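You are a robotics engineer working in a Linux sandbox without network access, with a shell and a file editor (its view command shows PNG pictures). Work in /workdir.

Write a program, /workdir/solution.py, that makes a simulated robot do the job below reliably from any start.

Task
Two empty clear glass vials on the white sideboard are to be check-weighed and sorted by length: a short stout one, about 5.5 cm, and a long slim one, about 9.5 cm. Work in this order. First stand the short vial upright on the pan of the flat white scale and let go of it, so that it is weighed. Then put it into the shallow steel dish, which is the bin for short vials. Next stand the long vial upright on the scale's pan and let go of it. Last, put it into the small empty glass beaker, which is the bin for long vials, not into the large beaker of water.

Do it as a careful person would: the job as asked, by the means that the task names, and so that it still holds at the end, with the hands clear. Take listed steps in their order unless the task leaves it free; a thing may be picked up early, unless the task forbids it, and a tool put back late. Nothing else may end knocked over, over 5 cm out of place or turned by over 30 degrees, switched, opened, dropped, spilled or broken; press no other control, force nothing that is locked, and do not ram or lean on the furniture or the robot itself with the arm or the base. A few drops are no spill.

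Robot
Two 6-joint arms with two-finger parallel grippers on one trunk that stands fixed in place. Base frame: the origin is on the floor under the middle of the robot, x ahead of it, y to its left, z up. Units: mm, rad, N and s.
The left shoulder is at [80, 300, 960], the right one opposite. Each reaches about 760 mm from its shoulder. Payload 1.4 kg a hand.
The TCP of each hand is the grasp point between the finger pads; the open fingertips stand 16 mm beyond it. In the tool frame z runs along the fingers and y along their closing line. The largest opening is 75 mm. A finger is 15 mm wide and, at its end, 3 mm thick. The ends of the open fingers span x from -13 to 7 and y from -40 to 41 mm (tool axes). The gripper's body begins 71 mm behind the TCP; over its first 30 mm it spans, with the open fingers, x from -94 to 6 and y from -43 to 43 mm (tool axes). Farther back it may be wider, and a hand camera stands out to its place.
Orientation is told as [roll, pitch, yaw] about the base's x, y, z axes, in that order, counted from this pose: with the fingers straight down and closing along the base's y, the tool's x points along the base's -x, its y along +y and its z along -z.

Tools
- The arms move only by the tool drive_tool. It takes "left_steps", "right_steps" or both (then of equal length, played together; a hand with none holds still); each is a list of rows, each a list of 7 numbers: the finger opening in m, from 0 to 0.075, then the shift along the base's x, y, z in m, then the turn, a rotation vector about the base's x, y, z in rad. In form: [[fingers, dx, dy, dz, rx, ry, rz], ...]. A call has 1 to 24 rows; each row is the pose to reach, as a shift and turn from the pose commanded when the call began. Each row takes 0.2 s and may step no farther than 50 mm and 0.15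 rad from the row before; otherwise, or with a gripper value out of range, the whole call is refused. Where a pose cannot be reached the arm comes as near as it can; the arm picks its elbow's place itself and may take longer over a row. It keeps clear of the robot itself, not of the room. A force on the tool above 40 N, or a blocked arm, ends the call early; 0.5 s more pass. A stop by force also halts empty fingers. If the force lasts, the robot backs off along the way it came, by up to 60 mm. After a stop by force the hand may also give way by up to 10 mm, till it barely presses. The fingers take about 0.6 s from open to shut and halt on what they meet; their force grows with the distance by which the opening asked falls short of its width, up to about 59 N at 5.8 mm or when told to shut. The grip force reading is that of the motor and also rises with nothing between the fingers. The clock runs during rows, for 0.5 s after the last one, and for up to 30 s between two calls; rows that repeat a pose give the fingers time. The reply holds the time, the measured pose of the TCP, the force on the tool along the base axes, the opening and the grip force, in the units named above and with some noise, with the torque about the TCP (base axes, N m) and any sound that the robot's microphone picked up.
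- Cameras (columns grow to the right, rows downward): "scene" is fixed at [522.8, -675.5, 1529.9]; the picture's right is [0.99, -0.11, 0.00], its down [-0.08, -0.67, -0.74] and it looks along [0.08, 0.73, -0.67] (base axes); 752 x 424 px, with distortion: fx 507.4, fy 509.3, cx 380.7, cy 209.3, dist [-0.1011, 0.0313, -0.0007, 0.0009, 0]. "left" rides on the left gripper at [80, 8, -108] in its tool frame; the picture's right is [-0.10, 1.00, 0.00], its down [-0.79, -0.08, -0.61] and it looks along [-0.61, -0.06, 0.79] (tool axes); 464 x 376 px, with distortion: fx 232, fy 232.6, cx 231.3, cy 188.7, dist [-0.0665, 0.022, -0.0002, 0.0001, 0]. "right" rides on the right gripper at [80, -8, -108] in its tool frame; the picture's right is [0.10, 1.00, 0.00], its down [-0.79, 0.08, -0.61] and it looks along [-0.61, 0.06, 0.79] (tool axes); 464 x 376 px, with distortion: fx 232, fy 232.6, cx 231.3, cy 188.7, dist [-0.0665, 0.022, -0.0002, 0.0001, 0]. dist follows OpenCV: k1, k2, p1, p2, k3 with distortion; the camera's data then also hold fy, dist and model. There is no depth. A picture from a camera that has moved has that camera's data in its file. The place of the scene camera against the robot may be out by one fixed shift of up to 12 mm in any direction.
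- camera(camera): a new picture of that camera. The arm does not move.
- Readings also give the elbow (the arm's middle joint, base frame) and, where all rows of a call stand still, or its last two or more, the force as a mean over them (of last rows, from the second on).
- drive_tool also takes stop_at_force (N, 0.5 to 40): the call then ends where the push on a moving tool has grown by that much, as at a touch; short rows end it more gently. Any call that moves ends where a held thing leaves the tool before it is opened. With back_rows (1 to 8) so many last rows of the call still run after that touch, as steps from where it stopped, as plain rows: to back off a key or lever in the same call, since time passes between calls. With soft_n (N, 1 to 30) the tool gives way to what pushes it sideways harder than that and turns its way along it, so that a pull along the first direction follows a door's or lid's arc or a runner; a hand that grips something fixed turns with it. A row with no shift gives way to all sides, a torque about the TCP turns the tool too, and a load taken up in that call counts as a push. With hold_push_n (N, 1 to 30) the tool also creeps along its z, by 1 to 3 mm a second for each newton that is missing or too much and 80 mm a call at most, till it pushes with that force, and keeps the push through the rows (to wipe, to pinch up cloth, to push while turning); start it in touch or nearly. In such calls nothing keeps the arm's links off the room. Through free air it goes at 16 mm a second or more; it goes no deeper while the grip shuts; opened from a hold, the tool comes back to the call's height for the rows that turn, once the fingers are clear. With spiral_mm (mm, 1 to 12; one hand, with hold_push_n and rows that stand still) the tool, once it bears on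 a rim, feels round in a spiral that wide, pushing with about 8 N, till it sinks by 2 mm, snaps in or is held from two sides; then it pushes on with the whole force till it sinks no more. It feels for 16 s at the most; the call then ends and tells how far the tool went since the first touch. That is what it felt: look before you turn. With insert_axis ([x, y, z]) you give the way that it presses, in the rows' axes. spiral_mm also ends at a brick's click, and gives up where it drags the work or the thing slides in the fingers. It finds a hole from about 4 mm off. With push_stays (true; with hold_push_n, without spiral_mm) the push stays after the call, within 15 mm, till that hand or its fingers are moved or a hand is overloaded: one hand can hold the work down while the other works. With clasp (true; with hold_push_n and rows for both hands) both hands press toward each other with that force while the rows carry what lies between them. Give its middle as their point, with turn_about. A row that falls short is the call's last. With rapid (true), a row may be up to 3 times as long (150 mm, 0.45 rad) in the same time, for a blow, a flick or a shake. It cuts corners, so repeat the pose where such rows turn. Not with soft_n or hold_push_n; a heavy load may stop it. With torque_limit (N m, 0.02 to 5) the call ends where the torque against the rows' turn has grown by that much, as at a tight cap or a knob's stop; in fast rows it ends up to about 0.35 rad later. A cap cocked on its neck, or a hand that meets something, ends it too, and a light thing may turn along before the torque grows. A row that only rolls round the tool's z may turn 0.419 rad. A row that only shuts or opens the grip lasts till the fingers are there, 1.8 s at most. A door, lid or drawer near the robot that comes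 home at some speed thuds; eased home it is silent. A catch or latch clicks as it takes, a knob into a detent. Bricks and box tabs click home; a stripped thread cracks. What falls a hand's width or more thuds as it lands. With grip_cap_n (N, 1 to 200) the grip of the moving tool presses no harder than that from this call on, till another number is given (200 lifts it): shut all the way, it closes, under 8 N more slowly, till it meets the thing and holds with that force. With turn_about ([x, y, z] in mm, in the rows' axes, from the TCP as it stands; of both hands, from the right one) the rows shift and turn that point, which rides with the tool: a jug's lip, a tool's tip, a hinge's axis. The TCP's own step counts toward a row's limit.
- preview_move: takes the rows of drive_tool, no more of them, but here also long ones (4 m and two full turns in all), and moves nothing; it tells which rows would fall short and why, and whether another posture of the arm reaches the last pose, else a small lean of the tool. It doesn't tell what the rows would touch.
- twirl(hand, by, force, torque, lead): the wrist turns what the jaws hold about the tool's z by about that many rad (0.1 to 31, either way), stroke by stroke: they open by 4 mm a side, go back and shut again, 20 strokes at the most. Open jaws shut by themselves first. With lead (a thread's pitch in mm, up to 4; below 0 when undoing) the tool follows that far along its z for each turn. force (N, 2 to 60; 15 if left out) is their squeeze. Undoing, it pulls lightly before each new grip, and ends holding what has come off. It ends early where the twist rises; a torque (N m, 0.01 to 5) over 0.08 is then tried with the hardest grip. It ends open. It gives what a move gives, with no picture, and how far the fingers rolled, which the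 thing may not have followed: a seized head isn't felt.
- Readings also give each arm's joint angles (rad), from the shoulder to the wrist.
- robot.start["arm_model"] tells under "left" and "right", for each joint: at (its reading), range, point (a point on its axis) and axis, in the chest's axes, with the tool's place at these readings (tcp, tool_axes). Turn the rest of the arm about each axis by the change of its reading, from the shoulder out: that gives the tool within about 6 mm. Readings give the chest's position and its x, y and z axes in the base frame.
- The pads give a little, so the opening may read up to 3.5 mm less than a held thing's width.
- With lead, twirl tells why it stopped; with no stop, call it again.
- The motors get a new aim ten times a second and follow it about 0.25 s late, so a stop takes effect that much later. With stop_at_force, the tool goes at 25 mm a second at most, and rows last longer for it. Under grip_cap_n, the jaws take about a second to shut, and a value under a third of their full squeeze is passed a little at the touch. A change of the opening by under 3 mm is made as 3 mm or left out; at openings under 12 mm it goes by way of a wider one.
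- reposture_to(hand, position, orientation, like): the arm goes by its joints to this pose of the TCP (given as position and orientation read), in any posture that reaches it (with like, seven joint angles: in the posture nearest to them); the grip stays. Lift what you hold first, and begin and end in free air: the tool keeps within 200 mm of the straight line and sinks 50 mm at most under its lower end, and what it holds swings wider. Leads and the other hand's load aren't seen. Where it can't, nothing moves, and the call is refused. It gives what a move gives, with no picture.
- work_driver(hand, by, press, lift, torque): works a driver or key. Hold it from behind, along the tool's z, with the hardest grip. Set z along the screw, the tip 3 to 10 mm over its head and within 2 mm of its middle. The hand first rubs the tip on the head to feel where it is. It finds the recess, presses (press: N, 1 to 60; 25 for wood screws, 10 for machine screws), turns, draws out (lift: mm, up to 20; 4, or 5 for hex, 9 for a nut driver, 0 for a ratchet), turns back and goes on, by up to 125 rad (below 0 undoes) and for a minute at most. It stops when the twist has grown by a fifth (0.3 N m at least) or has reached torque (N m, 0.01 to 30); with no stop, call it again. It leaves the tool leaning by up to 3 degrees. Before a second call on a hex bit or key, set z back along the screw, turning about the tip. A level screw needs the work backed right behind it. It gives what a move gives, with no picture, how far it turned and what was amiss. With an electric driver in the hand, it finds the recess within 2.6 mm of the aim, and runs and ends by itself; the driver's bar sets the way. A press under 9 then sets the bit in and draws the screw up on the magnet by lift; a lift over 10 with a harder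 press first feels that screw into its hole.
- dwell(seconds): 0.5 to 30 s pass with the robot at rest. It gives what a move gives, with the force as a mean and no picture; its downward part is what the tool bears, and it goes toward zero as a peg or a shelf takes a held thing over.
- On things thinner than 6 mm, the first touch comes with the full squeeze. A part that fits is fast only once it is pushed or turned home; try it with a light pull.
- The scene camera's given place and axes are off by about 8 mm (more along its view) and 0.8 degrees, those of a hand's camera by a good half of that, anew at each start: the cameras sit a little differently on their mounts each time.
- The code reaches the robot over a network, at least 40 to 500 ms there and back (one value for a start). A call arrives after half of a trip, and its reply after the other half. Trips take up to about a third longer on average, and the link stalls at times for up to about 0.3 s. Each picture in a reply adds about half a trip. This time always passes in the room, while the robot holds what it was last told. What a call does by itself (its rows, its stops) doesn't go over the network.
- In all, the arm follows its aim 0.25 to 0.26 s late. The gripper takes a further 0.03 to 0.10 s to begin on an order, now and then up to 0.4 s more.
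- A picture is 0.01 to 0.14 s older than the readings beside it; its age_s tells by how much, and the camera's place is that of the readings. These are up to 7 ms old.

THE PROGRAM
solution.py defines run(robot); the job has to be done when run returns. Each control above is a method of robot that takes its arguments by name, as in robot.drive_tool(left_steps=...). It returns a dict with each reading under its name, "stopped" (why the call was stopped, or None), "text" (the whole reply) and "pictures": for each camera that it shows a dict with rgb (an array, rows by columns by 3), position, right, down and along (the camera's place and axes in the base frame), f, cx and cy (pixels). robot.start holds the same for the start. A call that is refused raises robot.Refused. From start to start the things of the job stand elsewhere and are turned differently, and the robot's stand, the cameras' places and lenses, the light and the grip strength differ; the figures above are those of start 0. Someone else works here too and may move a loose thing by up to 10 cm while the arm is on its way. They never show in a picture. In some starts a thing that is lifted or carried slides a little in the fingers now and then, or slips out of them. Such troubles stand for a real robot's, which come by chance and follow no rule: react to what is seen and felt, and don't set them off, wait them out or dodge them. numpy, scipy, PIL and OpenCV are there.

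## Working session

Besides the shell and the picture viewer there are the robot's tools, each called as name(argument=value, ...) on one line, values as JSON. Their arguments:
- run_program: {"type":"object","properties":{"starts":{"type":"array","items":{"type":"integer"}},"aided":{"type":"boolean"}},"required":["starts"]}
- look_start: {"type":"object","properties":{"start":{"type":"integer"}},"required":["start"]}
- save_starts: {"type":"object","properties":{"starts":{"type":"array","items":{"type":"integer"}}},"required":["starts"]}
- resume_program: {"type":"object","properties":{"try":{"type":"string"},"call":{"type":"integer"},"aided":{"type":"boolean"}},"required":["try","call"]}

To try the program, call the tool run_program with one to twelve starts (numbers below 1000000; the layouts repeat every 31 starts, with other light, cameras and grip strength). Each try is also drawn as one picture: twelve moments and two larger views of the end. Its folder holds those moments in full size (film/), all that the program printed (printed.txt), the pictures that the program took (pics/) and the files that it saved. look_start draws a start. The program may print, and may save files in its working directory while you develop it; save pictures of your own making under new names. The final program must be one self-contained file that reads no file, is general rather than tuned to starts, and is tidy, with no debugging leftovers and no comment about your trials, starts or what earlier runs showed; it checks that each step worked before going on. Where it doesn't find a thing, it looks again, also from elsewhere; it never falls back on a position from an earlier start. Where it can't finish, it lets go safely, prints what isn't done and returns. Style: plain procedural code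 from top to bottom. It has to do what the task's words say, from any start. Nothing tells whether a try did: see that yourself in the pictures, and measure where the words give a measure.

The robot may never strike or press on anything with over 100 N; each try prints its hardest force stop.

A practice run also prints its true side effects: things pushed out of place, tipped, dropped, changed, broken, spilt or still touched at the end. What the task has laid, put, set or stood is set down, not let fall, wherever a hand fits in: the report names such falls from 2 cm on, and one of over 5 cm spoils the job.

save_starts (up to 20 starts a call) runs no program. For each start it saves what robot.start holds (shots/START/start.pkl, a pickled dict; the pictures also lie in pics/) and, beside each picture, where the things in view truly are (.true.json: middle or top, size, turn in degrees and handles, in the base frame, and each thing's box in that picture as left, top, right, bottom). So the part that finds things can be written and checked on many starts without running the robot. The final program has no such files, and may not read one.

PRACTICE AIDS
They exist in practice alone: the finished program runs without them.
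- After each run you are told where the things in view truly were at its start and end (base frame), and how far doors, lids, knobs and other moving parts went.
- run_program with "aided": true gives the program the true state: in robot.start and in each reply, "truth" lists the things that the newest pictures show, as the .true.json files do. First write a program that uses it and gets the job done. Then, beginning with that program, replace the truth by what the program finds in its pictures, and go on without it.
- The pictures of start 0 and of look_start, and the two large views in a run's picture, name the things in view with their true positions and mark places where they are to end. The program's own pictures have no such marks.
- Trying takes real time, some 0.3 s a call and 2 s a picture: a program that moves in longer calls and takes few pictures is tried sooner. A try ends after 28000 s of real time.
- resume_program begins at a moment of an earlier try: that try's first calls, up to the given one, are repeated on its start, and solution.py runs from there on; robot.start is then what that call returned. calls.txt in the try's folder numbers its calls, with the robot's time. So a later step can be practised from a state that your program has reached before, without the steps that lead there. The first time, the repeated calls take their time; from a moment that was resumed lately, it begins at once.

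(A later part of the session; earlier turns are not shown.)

```bash
cd /workdir && cat src/50_job.py
```

```text
# ---------------------------------------------------------------- looking round

def park(job, hand):
    goal = raised_pose(hand, -10 * DEG, 340, 1020, 23 * DEG)
    if np.linalg.norm(true_pose(job, hand)[0] - goal[0]) > 25:
        travel(job, hand, goal)


def survey(job, hand, turn=0):
    """Views of the sideboard from high up, the first one with the fingers wide open."""
    views = []
    for opening, inward, radius, height, pitch in ((WIDE_OPEN, 4, 370, 1090, 23), (3, 30, 370, 1090, 23),
                                                   (3, 16, 420, 1040, 16)):
        job.arms[hand].opening = opening
        poses = [raised_pose(hand, (inward + turn) * DEG, radius, height, (pitch + more) * DEG) for more in (0, 4, 8, 12)]
        travel(job, hand, max(poses, key=lambda pose: min(solve(job, hand, *pose)[1], 12)))
        views.append(look(job, hand))
    park(job, hand)
    return views


def take_stock(job):
    """Calibrate the arms and find the things on the sideboard.  Gives the names of those that are missing."""
    first = {hand: make_view(job, hand, job.robot.start["pictures"][hand]) for hand in HANDS}
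    for hand in HANDS:
        move(job, hand, [(true_pose(job, hand)[0] + [-20, 0, 70], tool_axes(0.1, 0.0))], 40)
        park(job, hand)
    views = []
    for turn in (0, 9, -9):
        for hand in HANDS:
            views += survey(job, hand, turn)
            job.arms[hand].mount = calibrate_mount([first[hand], views[-3]])
        job.things = {}
        if calibrate(job, views):
            views = [placed(view, view.arm.offsets) for view in views]
            for name in list(SHAPES)[1:]:
                find(job, views, name)
        missing = {name for step in STEPS for name in step} - job.things.keys()
        if not missing:
            break
    return missing


def look_down_on(job, hand, name, yaw, farther=0):
    """A view of a thing from close by and above, taken along a yaw."""
    x, y, turn = job.things[name]
    if name in VIALS:
        point, distance = foot_of(job, name) + VIALS[name].length / 2 * UP, 220
    else:
        point, distance = np.r_[x, y, (TABLE_Z + SHAPES[name][3]) / 2] - 50 * (name == "scale") * heading(turn), 240
    travel(job, hand, viewpoint(job, hand, point, yaw, distance + farther, 42 * DEG))
    return look(job, hand)


def spot(job, hand, name):
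    """Fix a thing's place from close by; if it is gone, look from elsewhere.  Tells whether it was found."""
    for attempt, veer in enumerate(np.array([0, 20, -20, 0, 20]) * DEG):
        last = job.things[name]
        if relocate(job, [look_down_on(job, hand, name, bearing(arm_foot(hand), last) + veer)], name):
            if np.linalg.norm((job.things[name] - last)[:2]) < 20:
                return True
        elif attempt % 2:
            park(job, hand)
            views = [view for each in HANDS if not job.arms[each].held for view in survey(job, each, 4 * attempt)]
            find(job, views, name)
    return False


def examine(job, hand, name):
    """After a mishap, find a vial again from two sides, standing or lying.  Tells whether it was found."""
    around, overview = job.things[name] * [1, 1, 0] + grid(spread(200, 4), spread(200, 4), [0]), []
    for farther in (70, 0, 0, 70, 0, 0):
        last = job.things[name] * [1, 1, 0]
        yaws = bearing(arm_foot(hand), last) + np.array([-25, 25]) * DEG
        views = [look_down_on(job, hand, name, yaw, farther) for yaw in yaws]
        if find_vial(job, views, name, last + grid(spread(120, 4), spread(120, 4), [0])) > looks(name).sure:
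            if np.linalg.norm((job.things[name] - last)[:2]) < 60:
                return True
        else:
            park(job, hand)
            overview = overview or survey(job, "left") + survey(job, "right")
            around = around[np.linalg.norm(around - last, axis=1) > 50]
            find_vial(job, overview, name, around)
    return False


# ---------------------------------------------------------------- taking a vial

def back_off(job, hand, stance):
    """Open the fingers, first only a little, then take the hand up and back."""
    arm = job.arms[hand]
    arm.held = None
    set_fingers(job, hand, min(stance[5], max(job.reading[hand + "_grip_width"], 20) + 10))
    arm.opening = stance[5]
    position, axes = true_pose(job, hand)
    above = position + (LIFT if stance[5] > 40 else 42) * UP
    for _ in range(3):
        if move(job, hand, [(above, axes), (above - STAND_OFF * heading(stance[4]), axes)], 15):
            break


def close_on(job, hand, name, foot, up):
    """Shut the fingers on a vial and lift it.  Gives how it is held, or None if they did not meet it."""
    width = set_fingers(job, hand, 0, 3, grip_cap_n=GRIP_FORCE)
    if job.reading["stopped"] or not VIALS[name].width - 1.6 < width < 2 * VIALS[name].width:
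        return None
    position, axes = true_pose(job, hand)
    held = SimpleNamespace(name=name, hand=hand, width=width, pitch=np.arctan2(-up @ axes[:, 0], -up @ axes[:, 2]),
                           foot=(foot - position) @ axes * [1, 0, 1], shoulder=VIALS[name].shoulder)
    held.first_foot = held.foot @ upright_in_tool(held.pitch)
    held.shoulder = measure_shoulder(job, held, look(job, hand), 6) - held.first_foot
    job.arms[hand].held, job.lying = held, set()
    del job.things[name]
    move(job, hand, [(position + LIFT * UP, axes)], 12)
    return held


def take(job, plan, faintest):
    """Take a standing vial.  Gives how it is held, or None if that did not work.

    The hand gives up on its way in where the vial shows less clearly than 'faintest'.
    """
    hand, name, stance, arm = plan.hand, plan.name, plan.stance, job.arms[plan.hand]
    arm.opening = stance[5]
    position, axes = stance_pose(stance, plan.pitch, plan.foot)
    if not travel(job, hand, (position + way_back(stance), axes), 30):
        return None
    for between_fingers in (False, True):
        aside, score = sight(job, look(job, hand), name)
        if score < faintest:
            if between_fingers:
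                back_off(job, hand, stance)
            return None
        if score > looks(name).sure:
            position, job.things[name] = position + aside, job.things[name] + aside
        if np.linalg.norm(position - true_pose(job, hand)[0]) > 3:
            move(job, hand, [(position, axes)], 15)
    if np.linalg.norm(settle(job, hand, position)) > 9 or not close_on(job, hand, name, foot_of(job, name), UP):
        back_off(job, hand, stance)
    return arm.held


# ---------------------------------------------------------------- setting a vial down

def held_foot(job, held):
    position, axes = true_pose(job, held.hand)
    return position + axes @ held.foot


def update_grip(job, held):
    """Measure how far the vial has slid down in the fingers."""
    up = upright_in_tool(held.pitch)
    height = measure_shoulder(job, held, look(job, held.hand), 30) - held.shoulder
    held.foot = held.foot + (height - held.foot @ up) * up


def update_lean(job, held, view):
    """Measure from the side how the vial has turned in the fingers, taking its middle to have stayed."""
    middle = held.foot + VIALS[held.name].length / 2 * upright_in_tool(held.pitch)
    held.pitch = measure_lean(job, held, view)
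    held.foot = middle - VIALS[held.name].length / 2 * upright_in_tool(held.pitch)


def bin_moved(job, view, target):
    """Whether a bin has left its place, in a view from the side that tells its distance only roughly.

    A bin that does not show at all is taken to have moved the first time, and to be hidden after that.
    """
    last = job.things[target]
    if not relocate(job, [view], target):
        job.missed.append(target)
        return job.missed.count(target) == 1
    along, across, _ = (job.things[target] - last) * [1, 1, 0] @ spin(bearing(view.eye, last) * UP)
    if abs(along) > 12 + 0.07 * np.linalg.norm((last - view.eye)[:2]) or abs(across) > 15:
        return True
    job.things[target] = last
    return False


def hover(job, held, target):
    """Bring the vial above its target while the other hand watches from the side.  Gives the stance there."""
    hand, watcher = held.hand, OTHER[held.hand]
    job.arms[watcher].opening = 3
    for _ in range(5):
        stance, cost = plan_setting(job, held, target)
        if cost > IMPOSSIBLE and target != "scale":
            return None
        position, axes = stance_pose(stance, held.pitch, held.foot)
        if not travel(job, hand, (position + way_out(stance, target), axes), 20):
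            return None
        point = (held_foot(job, held) + stance[:3]) / 2 + 15 * UP
        travel(job, watcher, viewpoint(job, watcher, point, stance[4] + SIDE[hand] * 80 * DEG, 220, 24 * DEG))
        beside = look(job, watcher)
        if lost_hold(job, hand):
            return None
        pitch, foot = held.pitch, held.foot
        update_grip(job, held)
        update_lean(job, held, beside)
        if target != "scale" and bin_moved(job, beside, target):
            park(job, watcher)
            return None
        if abs(held.pitch - pitch) < 0.35 * VIALS[held.name].tipping and abs((held.foot - foot) @ tool_plane(pitch)[1]) < 8:
            return stance
    return None


def feel_down(job, hand, position, axes):
    """Lower the tool to a pose and on in small steps, until the vial bears on what is under it."""
    move(job, hand, [(position + 7 * UP, axes)], 10)
    heights = [true_pose(job, hand)[0][2]]
    while len(heights) < 16 and not lost_hold(job, hand):
        nudge(job, hand, -3 * UP)
        heights.append(true_pose(job, hand)[0][2])
        steps = int(np.interp(heights[-1] - position[2], [-3, 9], [2, 4]))
        if len(heights) > steps and heights[-1 - steps] - heights[-1] < 0.6 * steps:
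            return True
    return False


def lower_into_beaker(job, hand, stance, position, axes):
    """Take the vial's foot through the beaker's mouth and on down.  Tells whether nothing was in its way."""
    at_rim = position + (BEAKER_RIM_Z - stance[2]) / way_up(stance)[2] * way_up(stance)
    for goal in (at_rim + 9 * way_up(stance), at_rim - 16 * way_up(stance), position + UP):
        move(job, hand, [(goal, axes)], 10)
        if lost_hold(job, hand) or settle(job, hand, goal)[2] < -7:
            return False
    return True


def set_down(job, held, target):
    """Set the held vial down at a target and let go of it.  Tells whether that was done."""
    hand = held.hand
    for attempts_left in (2, 1, 0):
        stance = hover(job, held, target)
        if stance is None:
            return False
        position, axes = stance_pose(stance, held.pitch, held.foot)
        if target == "beaker":
            down = lower_into_beaker(job, hand, stance, position, axes)
        else:
            down = feel_down(job, hand, position, axes)
        if lost_hold(job, hand):
            return False
        if down and target == "scale" and attempts_left:
            lean = measure_lean(job, held, look(job, OTHER[hand])) - held.pitch
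            down = abs(stance[3] - lean) < 0.6 * VIALS[held.name].tipping
        if down:
            job.things[held.name] = held_foot(job, held) * [1, 1, 0]
            back_off(job, hand, stance)
            return True
        move(job, hand, [(position + way_out(stance, target), axes)], 12)
    return False


def let_go(job, held):
    """Lower the vial onto what is under it, open the hand and note where the vial has to be sought."""
    (position, axes), foot = true_pose(job, held.hand), held_foot(job, held)
    if not lost_hold(job, held.hand):
        feel_down(job, held.hand, position + (floor_at(job, foot) + VIALS[held.name].width / 2 - foot[2]) * UP, axes)
    job.things[held.name] = position * [1, 1, 0]
    back_off(job, held.hand, level_stance(axes))


def level_stance(axes):
    """A stance that faces like the tool, for backing off from a vial that may be lying."""
    return np.r_[np.zeros(4), np.arctan2(-axes[0, 1], axes[1, 1]), 40]


def stand_up(job, name, doubt=True):
    """Stand a lying vial on the scale or, if no hand can upend it there, lay it where one can.

    Which end is its neck shows well only from right above.  Tells whether a hand can reach the vial at all.
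    """
    place = job.things[name]
    hand, grip, upending = plan_lying(job, name)
    if hand is None:
        return False
    park(job, OTHER[hand])
    position, axes = lying_pose(job, name, place, grip)
    job.arms[hand].opening = grip[3]
    if not travel(job, hand, (position + 60 * UP, axes), 25):
        return True
    up = np.cos(np.pi * round(grip[0] / np.pi)) * heading(place[2] + grip[0])
    middle = np.r_[place[:2], position[2] - 4]
    if upending and doubt and toward_neck([look(job, hand)], name, middle, up) @ up < 0:
        job.things[name] = place + [0, 0, np.pi]
        return stand_up(job, name, doubt=False)
    move(job, hand, [(position + 35 * UP, axes)], 15)
    settle(job, hand, position + 35 * UP)
    feel_down(job, hand, position, axes)
    held = close_on(job, hand, name, position - 4 * UP - grip[2] * up, up)
    if not held:
        back_off(job, hand, level_stance(axes))
    elif upending and not lost_hold(job, hand) and set_down(job, held, "scale"):
        park(job, hand)
    else:
        if not upending and not lost_hold(job, hand):
            position, axes = plan_laying(job, hand, name, np.r_[np.pi * round(grip[0] / np.pi), grip[1:]])
            travel(job, hand, (position + LIFT * UP, axes), 20)
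        let_go(job, held)
    return True


# ---------------------------------------------------------------- the job

def is_at(job, hand, name, target):
    """Look whether a vial stands on the scale, or is in its bin."""
    if target != "scale":
        return in_bin(job, look_down_on(job, hand, target, bearing(arm_foot(hand), job.things[target])), name, target)
    job.robot.dwell(seconds=1.5)
    if sight(job, look(job, hand), name)[1] > looks(name).sure:
        return True
    return examine(job, hand, name) and name not in job.lying and floor_at(job, job.things[name]) == PAN_Z


def transfer(job, name, target):
    """Take a vial to a target and check that it is there; try again where that fails."""
    rate_pan(job, name)
    for attempt in range(10):
        hand = plan_transfer(job, name, target, HANDS).hand
        park(job, OTHER[hand])
        job.arms[hand].opening = 3
        if not spot(job, hand, target):
            return False
        if attempt and target != "scale" and in_bin(job, look(job, hand), name, target):
            return True
        if (attempt or not spot(job, hand, name)) and not examine(job, hand, name):
            return False
        if target == "dish" and floor_at(job, job.things[name]) == DISH_FLOOR_Z:
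            return True
        if name in job.lying:
            if not stand_up(job, name):
                return False
            continue
        plan = plan_transfer(job, name, target, [hand])
        if plan.cost > IMPOSSIBLE:
            plan = plan_transfer(job, name, "scale", HANDS)
            hand = plan.hand
            park(job, OTHER[hand])
        held = take(job, plan, 0.08 if attempt else 0.16) if plan.cost < IMPOSSIBLE else None
        if not held:
            continue
        if not lost_hold(job, hand):
            update_grip(job, held)
            if set_down(job, held, plan.target):
                if plan.target == target and is_at(job, hand, name, target):
                    return True
                continue
        if lost_hold(job, hand) or not set_down(job, held, "scale"):
            let_go(job, held)
    return False


def run(robot):
    job = SimpleNamespace(robot=robot, reading=robot.start, arms={}, things={}, lying=set(), missed=[], front=FRONT_NEAREST)
    for hand in HANDS:
        job.arms[hand] = SimpleNamespace(hand=hand, first_joints=read_joints(job, hand), offsets=JOINT_SAG,
                                         mount=np.zeros(3), aim=read_pose(job, hand), way=np.zeros(6),
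                                         opening=WIDE_OPEN, held=None)
    missing = take_stock(job)
    steps = list(STEPS)
    while steps and not missing and transfer(job, *steps[0]):
        steps.pop(0)
    for hand in HANDS:
        park(job, hand)
    if missing:
        print("Not found:", ", ".join(sorted(missing)))
    for name, target in steps:
        print(f"Not done: {name} to the {target}")
    if not steps:
        print("Done: both vials are weighed and sorted.")
```

```bash
cd /workdir && cat src/30_find.py
```

```text
# ---------------------------------------------------------------- finding things by their outlines

def outline(rows, image, soft=None, calm=0.5, blunt=1.0, facing=UP):
    """An outline whose inside is lower in one of a view's images by 'soft' or more, and whose outside is calm.

    A row holds a point, its outward normal and its weight.  'blunt' widens the tolerance, and 'facing' is the
    normal of the outline's plane.
    """
    rows = np.array(rows, np.float32)
    return SimpleNamespace(points=rows[:, :3], normals=rows[:, 3:6], tangents=np.float32(np.cross(facing, rows[:, 3:6])),
                           weights=rows[:, 6] / rows[:, 6].clip(0).sum(), image=image, soft=soft, calm=calm, blunt=blunt)


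def rectangle_rows(half_length, half_width, height, count, x=0.0):
    shares = np.linspace(-0.8, 0.8, count)
    return [row for side in (-1, 1) for share in shares
            for row in ([x + side * half_length, share * half_width, height, side, 0, 0, 1],
                        [x + share * half_length, side * half_width, height, 0, side, 0, 1])]


def side_rows(radius, heights, weight=1.0):
    return [[0, side * radius, height, 0, side, 0, weight] for side in (-1, 1) for height in heights]


def end_rows(radius, height, shares, way, weight=1.0):
    """Points on the upper (way 1) or the lower (way -1) arc of a column's silhouette."""
    return [[way * radius * np.sqrt(1 - share ** 2), side * share * radius, height, 0.6 * way, 0, 0.8 * way, weight]
            for side in (-1, 1) for share in shares]


def column_rows(radius, bottom, top):
    return (side_rows(radius, np.linspace(bottom + 3, top - 3, 7))
            + end_rows(radius, top, (0.2, 0.6), 1) + end_rows(radius, bottom, (0.2, 0.6), -1))


def vial_rows(vial, radius):
    return (side_rows(radius, np.linspace(8, vial.shoulder - 2, 8), 1.25)
            + end_rows(radius, vial.shoulder + 1, (0.7, 0.88), 1, 1.5) + end_rows(radius, 1, (0.45,), -1, 0.5)
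            + side_rows(5, vial.length - np.array([0, 3])) + end_rows(5, vial.length + 1, (0.4,), 1, 1.5))


def streak_rows(vial):
    """Lines along a vial's axis count for it within the glass, and against it beside and above the glass."""
    heights = np.linspace(10, vial.shoulder - 5, 5)
    return (side_rows(0.2 * vial.width, heights) + side_rows(0.52 * vial.width, heights)
            + side_rows(1.15 * vial.width, heights, -1.4) + side_rows(0.4 * vial.width, vial.length + np.array([7, 11]), -1.5))


def looks(name, doubt=np.inf):
    """How a thing looks: its cues, each a list of outlines of which the best counts.

    With them come the step of a search for it and the score from which a find is sure.  Heights count from
    what the thing stands on.  The outlines of round things are silhouettes, with x away from the camera.
    Finer cues are added where its place is in little doubt.
    """
    if name in VIALS:
        # A square vial is wider when a corner faces the camera.  The room that it refracts makes it busy and warm.
        vial = VIALS[name]
        widths = vial.width * np.array([1.02, 1.2, 1.38] if doubt <= 2 else [1.2])
        body = column_rows(0.55 * vial.width, 2, vial.length - 3)
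        cues, step, sure = [[outline(vial_rows(vial, width / 2), "light", 0.06) for width in widths],
                            [outline(body, "plainness", 0.012, blunt=2.4)],
                            [outline(body, "greenness", 0.03, blunt=2.4)]], 4, 0.18
        if doubt <= 1:
            cues.append([outline(streak_rows(vial), "edges", blunt=0, facing=heading(0.0))])
    elif name == "scale":
        turns = heading(np.arange(8) * np.pi / 4)
        button = np.c_[[-86, -55, 19.7] + 9.5 * turns, turns, np.ones(8)]
        cues, step, sure = [[outline(rectangle_rows(12, 30, 18.3, 3, -85), "redness", 0.06, 0.3, 1.5)],
                            [outline(button, "light", 0.6, 0.3, 1.5)]], 3, 0.4
    else:
        shape, step, sure = {
            "dish": (outline(rectangle_rows(70, 50, DISH_RIM_Z - TABLE_Z, 6) + rectangle_rows(69, 49, 2, 3), "edges"), 7, 0.55),
            "beaker": (outline(column_rows(BEAKER_RADIUS, 0, BEAKER_RIM_Z - TABLE_Z), "redness", 0.03, blunt=2), 5, 0.35),
            "bottle": (outline(column_rows(20, 109, 127), "light", 0.8, 0.3), 6, 0.2),
            "cleaner": (outline(rectangle_rows(64, 88, 120, 5), "redness", 0.12, 0.3, 1.3), 7, 0.2),
        }[name.replace("second ", "")]
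        cues = [[shape]]
    return SimpleNamespace(cues=cues, step=step, sure=sure, round=name not in ("scale", "dish", "cleaner"))


def match(view, shape, feet, frames, reach):
    """For an outline stood at many places: how clearly it shows, and what share of it is in sight.

    'frames' holds its axes at each place, in rows, and 'reach' the tolerance there in pixels.
    """
    local = shape.points.copy()
    local[:, 0] *= np.sign((view.eye - feet.mean(0)) @ frames[0, 2] - local[:, 2])
    points, normals = feet[:, None] + local @ frames, shape.normals @ frames
    pixels = project(view, points)
    outward = project(view, points + normals) - pixels
    outward *= shape.blunt * reach[:, None, None] / np.maximum(np.linalg.norm(outward, axis=-1, keepdims=True), 1e-6)
    probes = [pixels + steps * outward for steps in (-0.7, 1.0, 2.6)]
    inside, outside, beyond = (sample(getattr(view, shape.image), probe) for probe in probes)
    seen = (sample(view.free, probes[0]) > 0.99) & (sample(view.free, probes[2]) > 0.99)
    clear = np.tanh((outside - inside) / shape.soft) - shape.calm * np.tanh(abs(beyond - outside) / shape.soft)
    return (clear * seen) @ shape.weights, seen @ shape.weights


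def match_edges(view, shape, feet, frames, reach):
    """The same for straight edges, whichever of their sides is the darker one."""
    points = feet[:, None] + shape.points @ frames
    pixels = project(view, points)
    along = project(view, points + shape.tangents @ frames[0]) - pixels
    along /= np.maximum(np.linalg.norm(along, axis=-1, keepdims=True), 1e-6)
    across = along[..., ::-1] * [-1, 1] * reach[:, None, None]
    twice = along[..., 1] ** 2 - along[..., 0] ** 2, -2 * along[..., 0] * along[..., 1]
    clear = np.max([sum(sample(part, pixels + steps * across) * share for part, share in zip(view.edges, twice))
                    for steps in {-0.5 * shape.blunt, 0, 0.5 * shape.blunt}], 0)
    seen = sample(view.free, pixels) > 0.99
    return (clear * seen) @ shape.weights, seen @ shape.weights.clip(0)


def clarity(view, name, feet, step, yaw=0.0, up=UP):
    """How clearly a thing shows at each of many places a step apart, and what share of it is in sight."""
    thing, rays = looks(name, step), feet - view.eye
    side = np.cross(up, rays if thing.round else np.tile(heading(yaw), (len(feet), 1)))
    side /= np.linalg.norm(side, axis=1, keepdims=True)
    frames = np.float32(np.stack([np.cross(side, up), side, np.tile(up, (len(feet), 1))], 1))
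    reach = np.float32(np.maximum(1.3, view.picture["f"] * max(1.4, 0.7 * step) / np.linalg.norm(rays, axis=1)))
    return np.mean([np.max([(match_edges if shape.image == "edges" else match)(view, shape, np.float32(feet), frames, reach)
                            for shape in cue], 0) for cue in thing.cues], 0)


def prism_of(job, name):
    if name in job.lying:
        return np.r_[job.things[name], VIALS[name].length / 2, VIALS[name].width / 2, 2, TABLE_Z + VIALS[name].width]
    return np.r_[job.things[name], SHAPES[name]]


def floor_at(job, points):
    """The height of what a vial would stand on at given places."""
    floors = np.full(np.shape(points)[:-1], TABLE_Z)
    for name, floor in (("scale", PAN_Z), ("dish", DISH_FLOOR_Z), ("beaker", BEAKER_FLOOR_Z)):
        if name in job.things:
            floors = np.where(outline_gap(points, prism_of(job, name)) < 0, floor, floors)
    return floors


def barred(job, name, feet):
    """Which places a thing cannot stand at, for the other things that are known."""
    taken = (feet[:, 0] < job.front) | (feet[:, 0] > job.front + TABLE_DEPTH)
    for other in job.things.keys() - {name} - (set() if name in VIALS else VIALS.keys()):
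        gap = outline_gap(feet, prism_of(job, other))
        inside = gap < min(SHAPES[name][:2]) + SHAPES[name][2] - 10
        if name in VIALS and other == "dish":
            inside &= gap > -8
        elif name in VIALS and other == "scale":
            inside &= (gap > -8) | ((feet - prism_of(job, other)[:3]) @ heading(job.things[other][2]) < -55)
        taken |= inside
    return taken


def search(job, views, name, xs, ys, yaws=(0.0,)):
    """Where on a grid the views agree best on an upright thing: its x, y and yaw, and how clear it is there."""
    feet = grid(xs, ys, [TABLE_Z])
    if name in VIALS:
        feet[:, 2] = floor_at(job, feet)
    taken, best = barred(job, name, feet), (None, -np.inf)
    for yaw in yaws:
        scores = np.array([clarity(view, name, feet, xs[1] - xs[0], yaw) for view in views])
        clear = scores[:, 0].reshape(-1, len(xs), len(ys))
        if len(views) > 1:
            clear = (clear + ndimage.maximum_filter(clear, (1, 3, 3))) / 2
        total = np.where(taken, -1, clear.sum(0).ravel() / (0.7 * scores[:, 1].sum(0) + 0.3 * len(views)))
        if total.max() > best[1]:
            best = (np.r_[feet[total.argmax(), :2], yaw], total.max())
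    return best


def possible_yaws(name):
    return np.arange(0, 180, 9) * DEG if name == "dish" else (0.0,)


def find(job, views, name):
    """Seek a thing all over the sideboard.  Tells whether it was found."""
    thing = looks(name)
    place, score = search(job, views, name, job.front + np.arange(0, TABLE_DEPTH - 15, thing.step),
                          spread(700, thing.step), possible_yaws(name))
    if score > thing.sure:
        job.things[name] = place
    return score > thing.sure


def pin_down(job, views, name, place):
    """A thing's exact place near a rough one, and how clear it is there."""
    x, y, yaw = place
    return search(job, views, name, x + spread(13.5, 1.5), y + spread(13.5, 1.5),
                  (0.0,) if looks(name).round else yaw + spread(8 * DEG, 2 * DEG))


def relocate(job, views, name):
    """Seek a thing at and around its last place, as it may have been moved.  Tells whether it was found."""
    thing, last = looks(name), job.things[name]
    around, _ = search(job, views, name, last[0] + spread(125, thing.step), last[1] + spread(125, thing.step),
                       possible_yaws(name))
    place, score = pin_down(job, views, name, last)
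    elsewhere, other_score = pin_down(job, views, name, around)
    if other_score > score + 0.05:
        place, score = elsewhere, other_score
    if score > thing.sure:
        job.things[name] = place
    return score > thing.sure


def seek_vial(views, name, middles, ups, step):
    """Of many places of a vial's middle and directions of its axis, the pair that the views agree on best.

    With them comes how clear the vial is there.
    """
    finds = []
    for up in ups:
        axis = middles + np.array([-0.5, -0.3, 0, 0.3])[:, None, None] * VIALS[name].length * up
        clear, seen = np.sum([clarity(view, name, axis[0], step, up=up)
                              * np.minimum(1.5 * sample(view.free, project(view, axis[1:])).mean(0), 1)
                              for view in views], 0)
        scores = clear / (0.7 * seen + 0.3 * len(views))
        finds.append((middles[scores.argmax()], up, scores.max()))
    return max(finds, key=lambda find: find[2])


def without_others(job, view, name):
    """A view without the sides of other things and the scale's panel, whose edges may pass for those of a vial."""
    free, ways = np.ones_like(view.free), heading((np.arange(0, 361, 15) + 7) * DEG)
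    for other in job.things.keys() - {name}:
        x, y, yaw, half_length, half_width, rounding, top = prism_of(job, other)
        ring = [x, y, 0] + (np.sign(ways) * [half_length, half_width, 0] + (rounding + 3) * ways) @ spin(yaw * UP).T
        low, high = (project(view, ring + height * UP) for height in (TABLE_Z, top))
        for side in np.stack([low[:-1], low[1:], high[1:], high[:-1]], 1):
            cv2.fillConvexPoly(free, np.int32(side), 0)
    x, y, yaw = job.things["scale"]
    panel = [x, y, PAN_Z] + np.array([[-105, -80, 0], [-70, -80, 0], [-70, 40, 0], [-105, 40, 0]]) @ spin(yaw * UP).T
    cv2.fillConvexPoly(free, np.int32(project(view, panel)), 0)
    return SimpleNamespace(**{**vars(view), "free": view.free * cv2.erode(free, np.ones((7, 7)))})


def toward_neck(views, name, middle, up):
    """A lying vial's axis, turned to point at its neck.  The glass shows a dark spot at the neck's base."""
    length, dark = VIALS[name].length, 0
    along = spread(length / 2 + 8, 0.5)
    for view in views:
        pixels = project(view, middle + spread(7, 0.5)[:, None, None] * np.cross(UP, up) + along[:, None] * up)
        strip = sample(view.light, pixels)
        dark += ((ndimage.grey_closing(strip, (1, 21)) - strip) * sample(view.free, pixels)).mean(0)
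    return up if along[(ndimage.gaussian_filter1d(dark, 6) * (abs(along) > 0.15 * length)).argmax()] > 0 else -up


def find_vial(job, views, name, spots):
    """Seek a vial at spots 4 mm apart, standing or lying, and note where it seems to be.  Gives how clear it is."""
    vial, masked = VIALS[name], [without_others(job, view, name) for view in views]
    spots, near = spots[~barred(job, name, spots)], grid(spread(9, 1.5), spread(9, 1.5), [0])
    spots[:, 2] = floor_at(job, spots)
    standing, _, _ = seek_vial(masked, name, spots + vial.length / 2 * UP, [UP], 4)
    standing, _, standing_score = seek_vial(views, name, standing + near, [UP], 2)
    lying, up, _ = seek_vial(masked, name, spots + vial.width / 2 * UP, heading(np.arange(0, 360, 15) * DEG), 4)
    ups = spin(np.outer(spread(10 * DEG, 5 * DEG), UP)) @ toward_neck(masked, name, lying, up)
    lying, up, lying_score = seek_vial(masked, name, lying + near, ups, 2)
    lying_score = min(lying_score, seek_vial(views, name, lying[None], [up], 2)[2])
    if lying_score > standing_score + 0.02:
        job.things[name], job.lying = np.r_[lying[:2], np.arctan2(up[1], up[0])], {name}
        return lying_score
    job.things[name], job.lying = standing * [1, 1, 0], set()
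    return standing_score


def in_bin(job, view, name, target):
    """Whether a view from above shows a vial standing in the dish, or standing or leaning in the beaker."""
    if not relocate(job, [view], target):
        return False
    x, y, yaw = job.things[target]
    half_length, half_width, lean = (50, 32, 0) if target == "dish" else (14, 14, 21 * DEG)
    middles = grid(spread(half_length, 2), spread(half_width, 2), [VIALS[name].length / 2]) @ spin(yaw * UP).T
    ups = spin(grid(spread(lean, 5 * DEG), spread(lean, 5 * DEG), [0])) @ UP
    return seek_vial([view], name, middles + [x, y, floor_at(job, job.things[target])], ups, 1)[2] > looks(name).sure


def sight(job, view, name):
    """From a level look at a vial close by: how far it stands aside of its place, and how clear it is there."""
    foot = foot_of(job, name)
    shifts = grid([0], spread(12, 0.75), spread(6, 1.5)) @ spin(bearing(view.eye, foot) * UP).T
    clear, seen = clarity(view, name, foot + shifts, 1)
    scores = clear / (0.7 * seen + 0.3) - 0.0003 * (shifts ** 2).sum(1)
    return shifts[scores.argmax()] * [1, 1, 0], scores.max()


def foot_of(job, name):
    return np.r_[job.things[name][:2], floor_at(job, job.things[name])]


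def tool_plane(pitch):
    """The directions ahead and up, in the axes of a tool that is raised by a pitch."""
    return np.array([upright_in_tool(pitch + np.pi / 2), upright_in_tool(pitch)])


def measure_lean(job, held, view):
    """From a view from the side: the tool's pitch at which the held vial is upright.

    The vial's edges run along and across its axis, so they add up best when the picture is averaged in these
    directions.  The farther the vial has slid in the fingers, the more it may have turned.
    """
    position, axes = true_pose(job, held.hand)
    width, foot = int(VIALS[held.name].width / 0.75), held.foot @ upright_in_tool(held.pitch)
    leans, aheads, heights = spread(40 * DEG, DEG), spread(33, 0.75), np.arange(min(foot, -20) - 6, -4, 0.75)
    planes = np.array([tool_plane(held.pitch + lean) for lean in leans]) @ axes.T
    pixels = project(view, position + grid(aheads, heights) @ planes).reshape(len(leans), len(aheads), -1, 2)
    light = np.where(sample(view.free, pixels) > 0.99, sample(view.light, pixels), np.nan)
    sides, ends = light[:, 2:, 8:] - light[:, :-2, 8:], light[:, 1:-1, 2:28] - light[:, 1:-1, :26]
    if not np.isfinite(sides).any():
        return held.pitch
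    soft = 5 * np.nanmedian(abs(sides)) + 0.005
    along = np.nansum(np.tanh(sides / soft), 2) ** 2 / (np.isfinite(sides).sum(2) + 5)
    across = ndimage.uniform_filter1d(np.nan_to_num(np.tanh(ends / soft)), width, axis=1) ** 2
    strengths = ndimage.uniform_filter1d(along, width + 8, axis=1) + 0.3 * width * across.mean(2)
    belief = 0.5 + 0.5 * np.exp(-(leans / ((8 + 2 * max(held.first_foot - foot - 3, 0)) * DEG)) ** 2)
    return held.pitch + leans[((strengths[:, abs(aheads[1:-1]) < 18].max(1) + 0.5) * belief).argmax()]


def measure_shoulder(job, held, view, lowest):
    """From the hand's own view: how far above the TCP the held vial's shoulder is, at most 'lowest' below its last place.

    It shows between the fingers as a thin dark line, with upright lines below it and nothing above the neck.
    """
    def mean_over(values, start, end):
        return np.roll(ndimage.uniform_filter1d(values, 2 * (end - start) + 1), -start - end)

    position, axes = true_pose(job, held.hand)
    ahead, up = tool_plane(held.pitch)
    heights = np.arange(-32, 70, 0.5)
    points = (held.foot @ ahead) * ahead + heights[:, None, None] * up + spread(8, 0.5)[:, None] * [0, 1, 0]
    strip = sample(view.light, project(view, position + points @ axes.T))
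    level, upright = (np.tanh((ndimage.grey_closing(strip, size) - strip) / 0.4)[:, 6:-6].mean(1)
                      for size in ((15, 1), (1, 9)))
    body, above = mean_over(upright, -12, 8), mean_over(level + upright, 14, 20)
    scores = mean_over(level, -1, 1) * np.tanh(body / 0.1) + 1.5 * body - 0.7 * above
    slides = held.foot @ up + held.shoulder - heights
    scores += 0.2 * np.exp(-(slides / 5) ** 2)
    return heights[np.where((slides > -12) & (slides < lowest) & (heights > -18), scores, -np.inf).argmax()]
```

```bash
cd /workdir && cat dev/data.py dev/load.py dev/build.py && cat dev/rec.py | head -70 && cat dev/topple.py && cat dev/r1.sh
```

```text
# shots(pattern): every camera call of dbg runs, with calibrated job snapshot, truth and caller chain
exec(open('/workdir/dev/load.py').read())
import copy,os
TN={'short vial':'short glass vial','long vial':'slim glass vial','dish':'steel dish','beaker':'small beaker','scale':'kitchen scale','large beaker':'large beaker','cleaner':'ultrasonic cleaner'}
def shots(*patterns):
  for pattern in patterns:
    for d in sorted(glob.glob('/workdir/runs/'+pattern)):
        P=pickle.load(open(d+'/log.pkl','rb')); T={t['name']:t for t in P['start'].get('truth') or []}; reading=P['start']; k=0
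        L=P['log']; cal=[e['job'] for e in L if e['name']=='note' and e['fn']=='calibrate'][-1]
        stock=[e['job'] for e in L if e['name']=='note' and e['fn']=='plan_transfer'][0]
        first={}
        for e in L:
            if e['name']!='note':
                for t in e['out'].get('truth') or []: first.setdefault(t['name'],t)
        T={**first,**T}
        for i,e in enumerate(L):
            if e['name']=='note': continue
            k+=1; o=e['out']; T.update({t['name']:t for t in o.get('truth') or []})
            if e['name']!='camera': reading=o; continue
            fns=[s.split(':')[0] for s in e['stack'][:-1]]
            j=copy.deepcopy(e['job']); j['things'].pop('large beaker',0); stock['things'].pop('large beaker',0); job=SimpleNamespace(reading=reading,**{'lying':set(),'missed':[],**j})
            if 'take_stock' in fns:
                job.things=dict(stock['things']); job.front=stock['front']
                for h in HANDS: job.arms[h].offsets=cal['arms'][h].offsets; job.arms[h].mount=cal['arms'][h].mount
            hand=e['kw']['camera']
            nxt=[]
            for x in L[i+1:]:
                if x['name']!='note': break
                nxt.append(x)
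            s=SimpleNamespace(run=d.split('/')[-1].replace('_start','_'),k=k,fns=fns,job=job,hand=hand,T=dict(T),notes=nxt,picture=o['pictures'][hand])
            s.view=lambda s=s: make_view(s.job,s.hand,s.picture)
            s.true=lambda n,s=s: np.r_[s.T[TN[n]]['centre'][:2],s.T[TN[n]].get('yaw',0)*DEG]
            held=[a.held for a in job.arms.values() if a.held]; s.held=held[0] if held else None
            yield s
import glob,sys,pickle,json,time
sys.path.insert(0,'/workdir/dev')
for _f in sorted(glob.glob('/workdir/src/*.py')): exec(compile(open(_f).read(),_f,'exec'))
from mont import mont
np.set_printoptions(suppress=True,linewidth=200,precision=1)
import sys,glob
mode=sys.argv[1] if len(sys.argv)>1 else ''
s='\n\n'.join(open(f).read() for f in sorted(glob.glob('/workdir/src/*.py')))
if mode=='aid': s+='\n\n'+open('/workdir/dev/aid.py').read()
if mode=='topple': s+='\n\n'+open('/workdir/dev/topple.py').read()
if mode: s+='\n\n'+open('/workdir/dev/rec.py').read()
open('/workdir/solution.py','w').write(s); compile(s,'solution.py','exec')
import pickle as _pk, sys as _sys, time as _time, traceback as _tb
_run = run
_LOG = []
def _snap(j): return _pk.loads(_pk.dumps({k: v for k, v in vars(j).items() if k in ('arms', 'things', 'front', 'lying')})) if j else None
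class _Rec:
    def __init__(s, robot):
        s.r = robot; s.start = robot.start; s.Refused = robot.Refused; s.job = None
    def __getattr__(s, name):
        def call(**kw):
            f = _sys._getframe(1); st = []
            while f and f.f_code.co_name != 'run':
                if 'job' in f.f_locals: s.job = f.f_locals['job']
                if f.f_code.co_name != '_w': st.append('%s:%d' % (f.f_code.co_name, f.f_lineno))
                f = f.f_back
            out = getattr(s.r, name)(**kw)
            _LOG.append(dict(name=name, kw=kw, out=dict(out), stack=st[::-1], job=_snap(s.job)))
            return out
        return call
def _fmt(x):
    if isinstance(x, (np.ndarray, float, np.floating)): return str(np.round(np.float64(x), 2 if np.size(x) == 1 else 1))
    if isinstance(x, tuple): return '(' + ' '.join(_fmt(y) for y in x) + ')'
    if isinstance(x, SimpleNamespace): return '{' + ' '.join('%s=%s' % (k, _fmt(v)) for k, v in vars(x).items() if k in ('cost', 'hand', 'pitch', 'foot', 'width', 'stance')) + '}'
    return str(x)
def _wrap(n):
    fn = globals()[n]
    def _w(job, *a, **k):
        t = _time.process_time(); r = fn(job, *a, **k)
        _LOG.append(dict(name='note', fn=n, args=[x for x in a if isinstance(x, str)], result=_pk.loads(_pk.dumps(r)), job=_snap(job), caller=_sys._getframe(1).f_code.co_name,
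                         text='%s %s -> %s %s' % (n, ' '.join(x for x in a if isinstance(x, str)), _fmt(r), '' if _time.process_time() - t < 2 else '%.0fs' % (_time.process_time() - t))))
        return r
    globals()[n] = _w
for _n in 'examine find_vial in_bin stand_up plan_laying close_on calibrate search find relocate spot sight take plan_transfer plan_setting measure_lean measure_shoulder update_lean update_grip pressing bin_moved pin_down hover feel_down lower_into_beaker settle set_down let_go is_at transfer travel'.split() + globals().get('_EXTRA', []):
    if _n in globals(): _wrap(_n)
def run(robot):
    np.set_printoptions(suppress=True, linewidth=200)
    try: _run(_Rec(robot))
    finally: _pk.dump(dict(start=dict(robot.start), log=_LOG), open('log.pkl', 'wb'))
# practice only: lose the vial once on every leg, some way into the carry, to exercise the rescue
_hover, _done = hover, set()
def hover(job, held, target):
    import sys
    if (held.name, target) in _done or sys._getframe(1).f_back.f_back.f_code.co_name == 'stand_up': return _hover(job, held, target)
    rng = np.random.default_rng(int(abs(job.front * 1e6)) % 99991 + len(_done))
    _done.add((held.name, target)); hand = held.hand; arm = job.arms[hand]
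    stance, _ = plan_setting(job, held, target)
    goal, gaxes = stance_pose(stance, held.pitch, held.foot)
    global play
    real = play
    def play(job, hand, aims, **o):
        d = np.cumsum([np.linalg.norm(b[0] - a[0]) for a, b in zip(aims, aims[1:])]); k = min(int(np.searchsorted(d, rng.uniform(60, 250))), len(aims) - 4)
        k = max(k, 1); rows = []; aims = aims[:k + 3]
        if len(aims) > 24: real(job, hand, aims[:-20]); k -= len(aims) - 20; aims = aims[-20:]
        for i, (p, R) in enumerate(aims): rows.append([0.0 if i < k else 0.04, *((p - arm.aim[0]) / 1000).tolist(), *turn_between(arm.aim[1], R).tolist()])
        job.reading = job.robot.drive_tool(**{hand + '_steps': rows}); arm.aim = aims[-1]; arm.opening = 40
        real(job, hand, [(arm.aim[0] + [0, 0, z], arm.aim[1]) for z in (15, 30, 40, 40)]); arm.opening = 0; real(job, hand, [arm.aim] * 3)
        return False
    try: travel(job, hand, (goal + way_out(stance, target), gaxes), 20)
    finally: play = real
    return None
_EXTRA = ['plan_lying']
#!/bin/bash
# compact level-1 report for rescue runs
python3 /workdir/dev/rep.py 1 "$@" | grep -v "hover \|set_down \|let_go  \|stand_up .* -> True\|update_\|vial shifts.*set_fingers" | sed 's/err(ahead,side,up)/e/; s/NO:hover NO:set_down let_go/TOP/g; s/ vial//; s/find_vial/fv/; s/stand_up\///; s/hand=//; s/ foot=.*}//; s/LYING at/L/' | cut -c1-100
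```

```bash
cd /workdir && cat dev/evalfind.py dev/cover.py; cat dev/exams.py | head -50; ls -la /tmp/*.pkl
```

```text
# usage: evalfind.py SRC sight,spot,survey,exam,bin : true / false score summaries
import sys
exec(open('/workdir/dev/load.py').read().replace('/workdir/src/',sys.argv[1]+'/'))
TN={'short vial':'short glass vial','long vial':'slim glass vial'}
what=sys.argv[2].split(','); ld=lambda n:pickle.load(open('/tmp/%s.pkl'%n,'rb'))
def rep(label,rows):
    tags=[r[0] for r in rows]; T,F,D=np.array([r[1:] for r in rows],float).T; f=lambda x:' '.join('%.2f'%y for y in x)
    print(label,len(rows),'true',f(np.nanpercentile(T,[0,2,10,50])),'| false',f(np.nanpercentile(F,[50,90,98,100])),'| margin',f(np.sort(T-F)[:4]),'| err',f(np.nanpercentile(D,[50,90,100])),'| worst',tags[np.nanargmin(T)],tags[np.nanargmax(F)],'%.0fs'%(time.time()-t0),flush=True)
def scores(views,name,feet,step):
    sc=np.array([clarity(v,name,feet,step) for v in views]); return sc[:,0].sum(0)/(.7*sc[:,1].sum(0)+.3*len(views))
if 'sight' in what:
    rows=[];t0=time.time()
    for s in ld('sights'):
        f=foot_of(s['job'],s['name'])
        if s['tilt']>5 or s['run']=='009_8' or np.linalg.norm((f-s['true'])[:2])>16: continue
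        v=make_view(s['job'],s['hand'],s['picture']); F=spin(bearing(v.eye,f)*UP); a,sc=sight(s['job'],v,s['name'])
        sh=grid([0],np.r_[-70:-26:1.5,26:70:1.5],spread(6,3)); rows.append(('%s:%d'%(s['run'],s['k']),sc,scores([v],s['name'],f+sh@F.T,1).max(),abs(((f+a-s['true'])@F)[1])))
    rep('sight',rows)
if 'spot' in what:
    rows=[];t0=time.time()
    for s in ld('spots'):
        if s['tilt']>5: continue
        job,name=s['shot'][0],s['name']; v=make_view(*s['shot']); p,sc=pin_down(job,[v],name,s['true']*[1,1,0])
        feet=job.things[name]*[1,1,0]+grid(spread(124,4),spread(124,4),[0]); feet=feet[~barred(job,name,feet)]; feet[:,2]=floor_at(job,feet)
        d=(feet-s['true'])@spin(bearing(v.eye,s['true'])*UP); feet=feet[(abs(d[:,1])>22)|(abs(d[:,0])>90)]
        rows.append((s['tag'],sc,scores([v],name,feet,4).max(),np.linalg.norm((p-s['true'])[:2])))
    rep('spot',rows)
if 'survey' in what:
    rows=[];t0=time.time()
    for s in ld('surveys'):
        views=[make_view(*x) for x in s['shots'][:6]]; job=s['shots'][0][0]
        for name in ('long vial','short vial'):
            keep=dict(job.things); job.things={k:v for k,v in keep.items() if k not in VIALS}; true=np.array(s['T'][TN[name]]['centre'],float)
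            if name=='short vial': job.things['long vial']=keep['long vial']
            p,sc=search(job,views,name,true[0]+spread(16,4),true[1]+spread(16,4))
            job.things['short vial' if name=='long vial' else 'dish0']=true*[1,1,0]; SHAPES['dish0']=(0,0,25,900); 
            if name=='long vial': job.things['dish0']=true*[1,1,0]; del job.things['short vial']
            fl=search(job,views,name,job.front+np.arange(0,TABLE_DEPTH-15,4),spread(700,4))[1]; job.things=keep
            rows.append((s['tag']+name[0],sc,fl,np.linalg.norm((p-true)[:2])))
    rep('survey',rows)
if 'bin' in what:
    for b in ('dish','beaker'):
        rows=[];t0=time.time(); keep=seek_vial; got=[]
        def seek_vial(*a): r=keep(*a); got.append(r[2]); return r
        for s in ld('bins'):
            if s['bin']!=b: continue
            got.clear(); in_bin(s['shot'][0],make_view(*s['shot']),s['name'],b); sc=got[-1] if got else np.nan
            rows.append((s['tag'],sc if s['inside'] else np.nan,np.nan if s['inside'] else sc,0))
        seek_vial=keep; rep(b,rows)
if 'exam' in what:
    t0=time.time(); bad=[];up=[];ly=[]
    for e in ld('exams'):
        job,name=e['job'],e['name']; last=job.things[name]*[1,1,0]
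        if np.linalg.norm((last-e['true'])[:2])>120 or e['true'][2]<790 or 130<e['tilt']: continue
        sc=find_vial(job,[make_view(*s) for s in e['shots']],name,last+grid(spread(120,4),spread(120,4),[0])); d=np.linalg.norm((job.things[name]-e['true'])[:2])
        if bool(job.lying)!=(e['tilt']>45) or d>13 or sc<looks(name).sure: bad.append('%s:%d%s%s %.2f@%.0f'%(e['run'],e['k'],'L' if e['tilt']>45 else 'U','l' if job.lying else 'u',sc,d))
        else: (ly if job.lying else up).append(sc)
    print('exam up',np.sort(up)[:3].round(2).tolist(),'lying',np.sort(ly)[:4].round(2).tolist(),len(up),len(ly),'bad',bad,'%.0fs'%(time.time()-t0))
# Monte-Carlo: share of lying places after a slip for which a grip is planned
import sys
argv=sys.argv; sys.argv=['x']; __name__='x'
exec(open('/workdir/dev/plans.py').read())
if len(argv)>1: exec(open(argv[1]).read())
rng=np.random.default_rng(0); stat={}; fails=[]
for n in range(31):
    job=truth_job(n); job.lying=set(); pan=job.things['scale']+[18,0,0]
    for name,target in STEPS:
        a=job.things[name][:2].copy(); b=(pan if target=='scale' else job.things[target])[:2]; v=VIALS[name]; del job.things[name]
        for _ in range(12):
            d=np.linalg.norm(b-a); p=a+(b-a)/d*min(rng.uniform(40,260),d)+rng.normal(0,28,2); yaw=rng.uniform(0,2*np.pi)
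            pts=np.r_[p,0]+np.linspace(-.5,.5,5)[:,None]*v.length*heading(yaw); key=name[0]+'>'+target
            S=stat.setdefault(key,dict(ok=0,far=0,tight=0,off=0,edge=0))
            if p[0]<job.front: S['off']+=1; continue
            gaps={o:outline_gap(pts,prism_of(job,o)) for o in job.things}
            if any(((abs(g)<v.width/2).any() and not(o=='scale' and g[1:4].max()<0)) or (g.min()<0 and o not in('scale','dish')) for o,g in gaps.items()): S['edge']+=1; continue
            job.things[name]=np.r_[p,yaw]; job.lying={name}; grips=lying_grips(name,False)
            c=min(lying_costs(job,h,name,job.things[name][None],grips).min() for h in HANDS)
            if c<IMPOSSIBLE: S['ok']+=1
            else:
                keep=job.things; job.things={name:keep[name]}; job.things['scale']=keep['scale']*(floor_at(SimpleNamespace(things=keep,lying=set(),),np.r_[p,0])==PAN_Z)
                c=min(lying_costs(job,h,name,job.things[name][None],grips).min() for h in HANDS); job.things=keep
                S['tight' if c<IMPOSSIBLE else 'far']+=1; fails.append((n,key,p,yaw,c<IMPOSSIBLE))
            del job.things[name]; job.lying=set()
        job.things[name]=np.r_[b,0]
for k,S in stat.items(): print(k,S)
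pickle.dump(fails,open('/tmp/fails.pkl','wb'))
# collect all two-view examinations into /tmp/exams.pkl
exec(open('/workdir/dev/data.py').read())
out=[];prev=None
for s in shots('013*','014*','015*','016*','018*','019*','02*'):
    if 'examine' in s.fns and 'look_down_on' in s.fns:
        n=[x for x in s.notes if x['fn']=='find_vial']
        if n and prev is not None:
            name=n[0]['args'][-1]; t=s.T[TN[name]]
            out.append(dict(run=s.run,k=s.k,name=name,job=s.job,shots=[(p.job,p.hand,p.picture) for p in (prev,s)],true=np.array(t['centre'],float),tilt=t['tilt'],yaw=t['yaw']))
    prev=s
pickle.dump(out,open('/tmp/exams.pkl','wb')); print(len(out))
-rw-r--r-- 1 agent agent 147388443 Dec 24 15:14 /tmp/P.pkl
-rw-r--r-- 1 agent agent  41129463 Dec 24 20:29 /tmp/R.pkl
-rw-r--r-- 1 agent agent  23818735 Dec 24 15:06 /tmp/R2.pkl
-rw-r--r-- 1 agent agent    561484 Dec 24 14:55 /tmp/ba.pkl
-rw-r--r-- 1 agent agent  15357367 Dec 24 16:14 /tmp/beaker.pkl
-rw-r--r-- 1 agent agent  81055708 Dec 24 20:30 /tmp/bins.pkl
-rw-r--r-- 1 agent agent       784 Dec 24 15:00 /tmp/cal_006_start0.pkl
-rw-r--r-- 1 agent agent       784 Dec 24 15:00 /tmp/cal_007_start1.pkl
-rw-r--r-- 1 agent agent       784 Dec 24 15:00 /tmp/cal_007_start10.pkl
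-rw-r--r-- 1 agent agent       784 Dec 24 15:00 /tmp/cal_007_start11.pkl
-rw-r--r-- 1 agent agent       784 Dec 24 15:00 /tmp/cal_007_start18.pkl
-rw-r--r-- 1 agent agent       784 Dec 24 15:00 /tmp/cal_007_start19.pkl
-rw-r--r-- 1 agent agent       784 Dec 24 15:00 /tmp/cal_007_start26.pkl
-rw-r--r-- 1 agent agent       784 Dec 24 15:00 /tmp/cal_007_start30.pkl
-rw-r--r-- 1 agent agent       784 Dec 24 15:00 /tmp/cal_007_start4.pkl
-rw-r--r-- 1 agent agent       784 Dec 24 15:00 /tmp/cal_007_start6.pkl
-rw-r--r-- 1 agent agent       784 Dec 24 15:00 /tmp/cal_007_start7.pkl
-rw-r--r-- 1 agent agent       784 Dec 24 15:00 /tmp/cal_007_start8.pkl
-rw-r--r-- 1 agent agent       784 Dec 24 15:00 /tmp/cal_007_start9.pkl
-rw-r--r-- 1 agent agent  31797492 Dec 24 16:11 /tmp/dish.pkl
-rw-r--r-- 1 agent agent 146252216 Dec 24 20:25 /tmp/exams.pkl
-rw-r--r-- 1 agent agent      6331 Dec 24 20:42 /tmp/fails.pkl
-rw-r--r-- 1 agent agent 163546134 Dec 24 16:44 /tmp/grip.pkl
-rw-r--r-- 1 agent agent  50325643 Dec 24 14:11 /tmp/gt.pkl
-rw-r--r-- 1 agent agent    633741 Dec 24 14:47 /tmp/lag.pkl
-rw-r--r-- 1 agent agent   8910789 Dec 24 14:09 /tmp/lm.pkl
-rw-r--r-- 1 agent agent 313135246 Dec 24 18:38 /tmp/ly.pkl
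-rw-r--r-- 1 agent agent     23425 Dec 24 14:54 /tmp/res.pkl
-rw-r--r-- 1 agent agent  69429687 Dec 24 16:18 /tmp/sight.pkl
-rw-r--r-- 1 agent agent 254476675 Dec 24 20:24 /tmp/sights.pkl
-rw-r--r-- 1 agent agent  75255755 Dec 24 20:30 /tmp/spots.pkl
-rw-r--r-- 1 agent agent  12443193 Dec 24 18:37 /tmp/strips.pkl
-rw-r--r-- 1 agent agent 108036778 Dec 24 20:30 /tmp/surveys.pkl
-rw-r--r-- 1 agent agent 190798241 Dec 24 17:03 /tmp/watch.pkl
```

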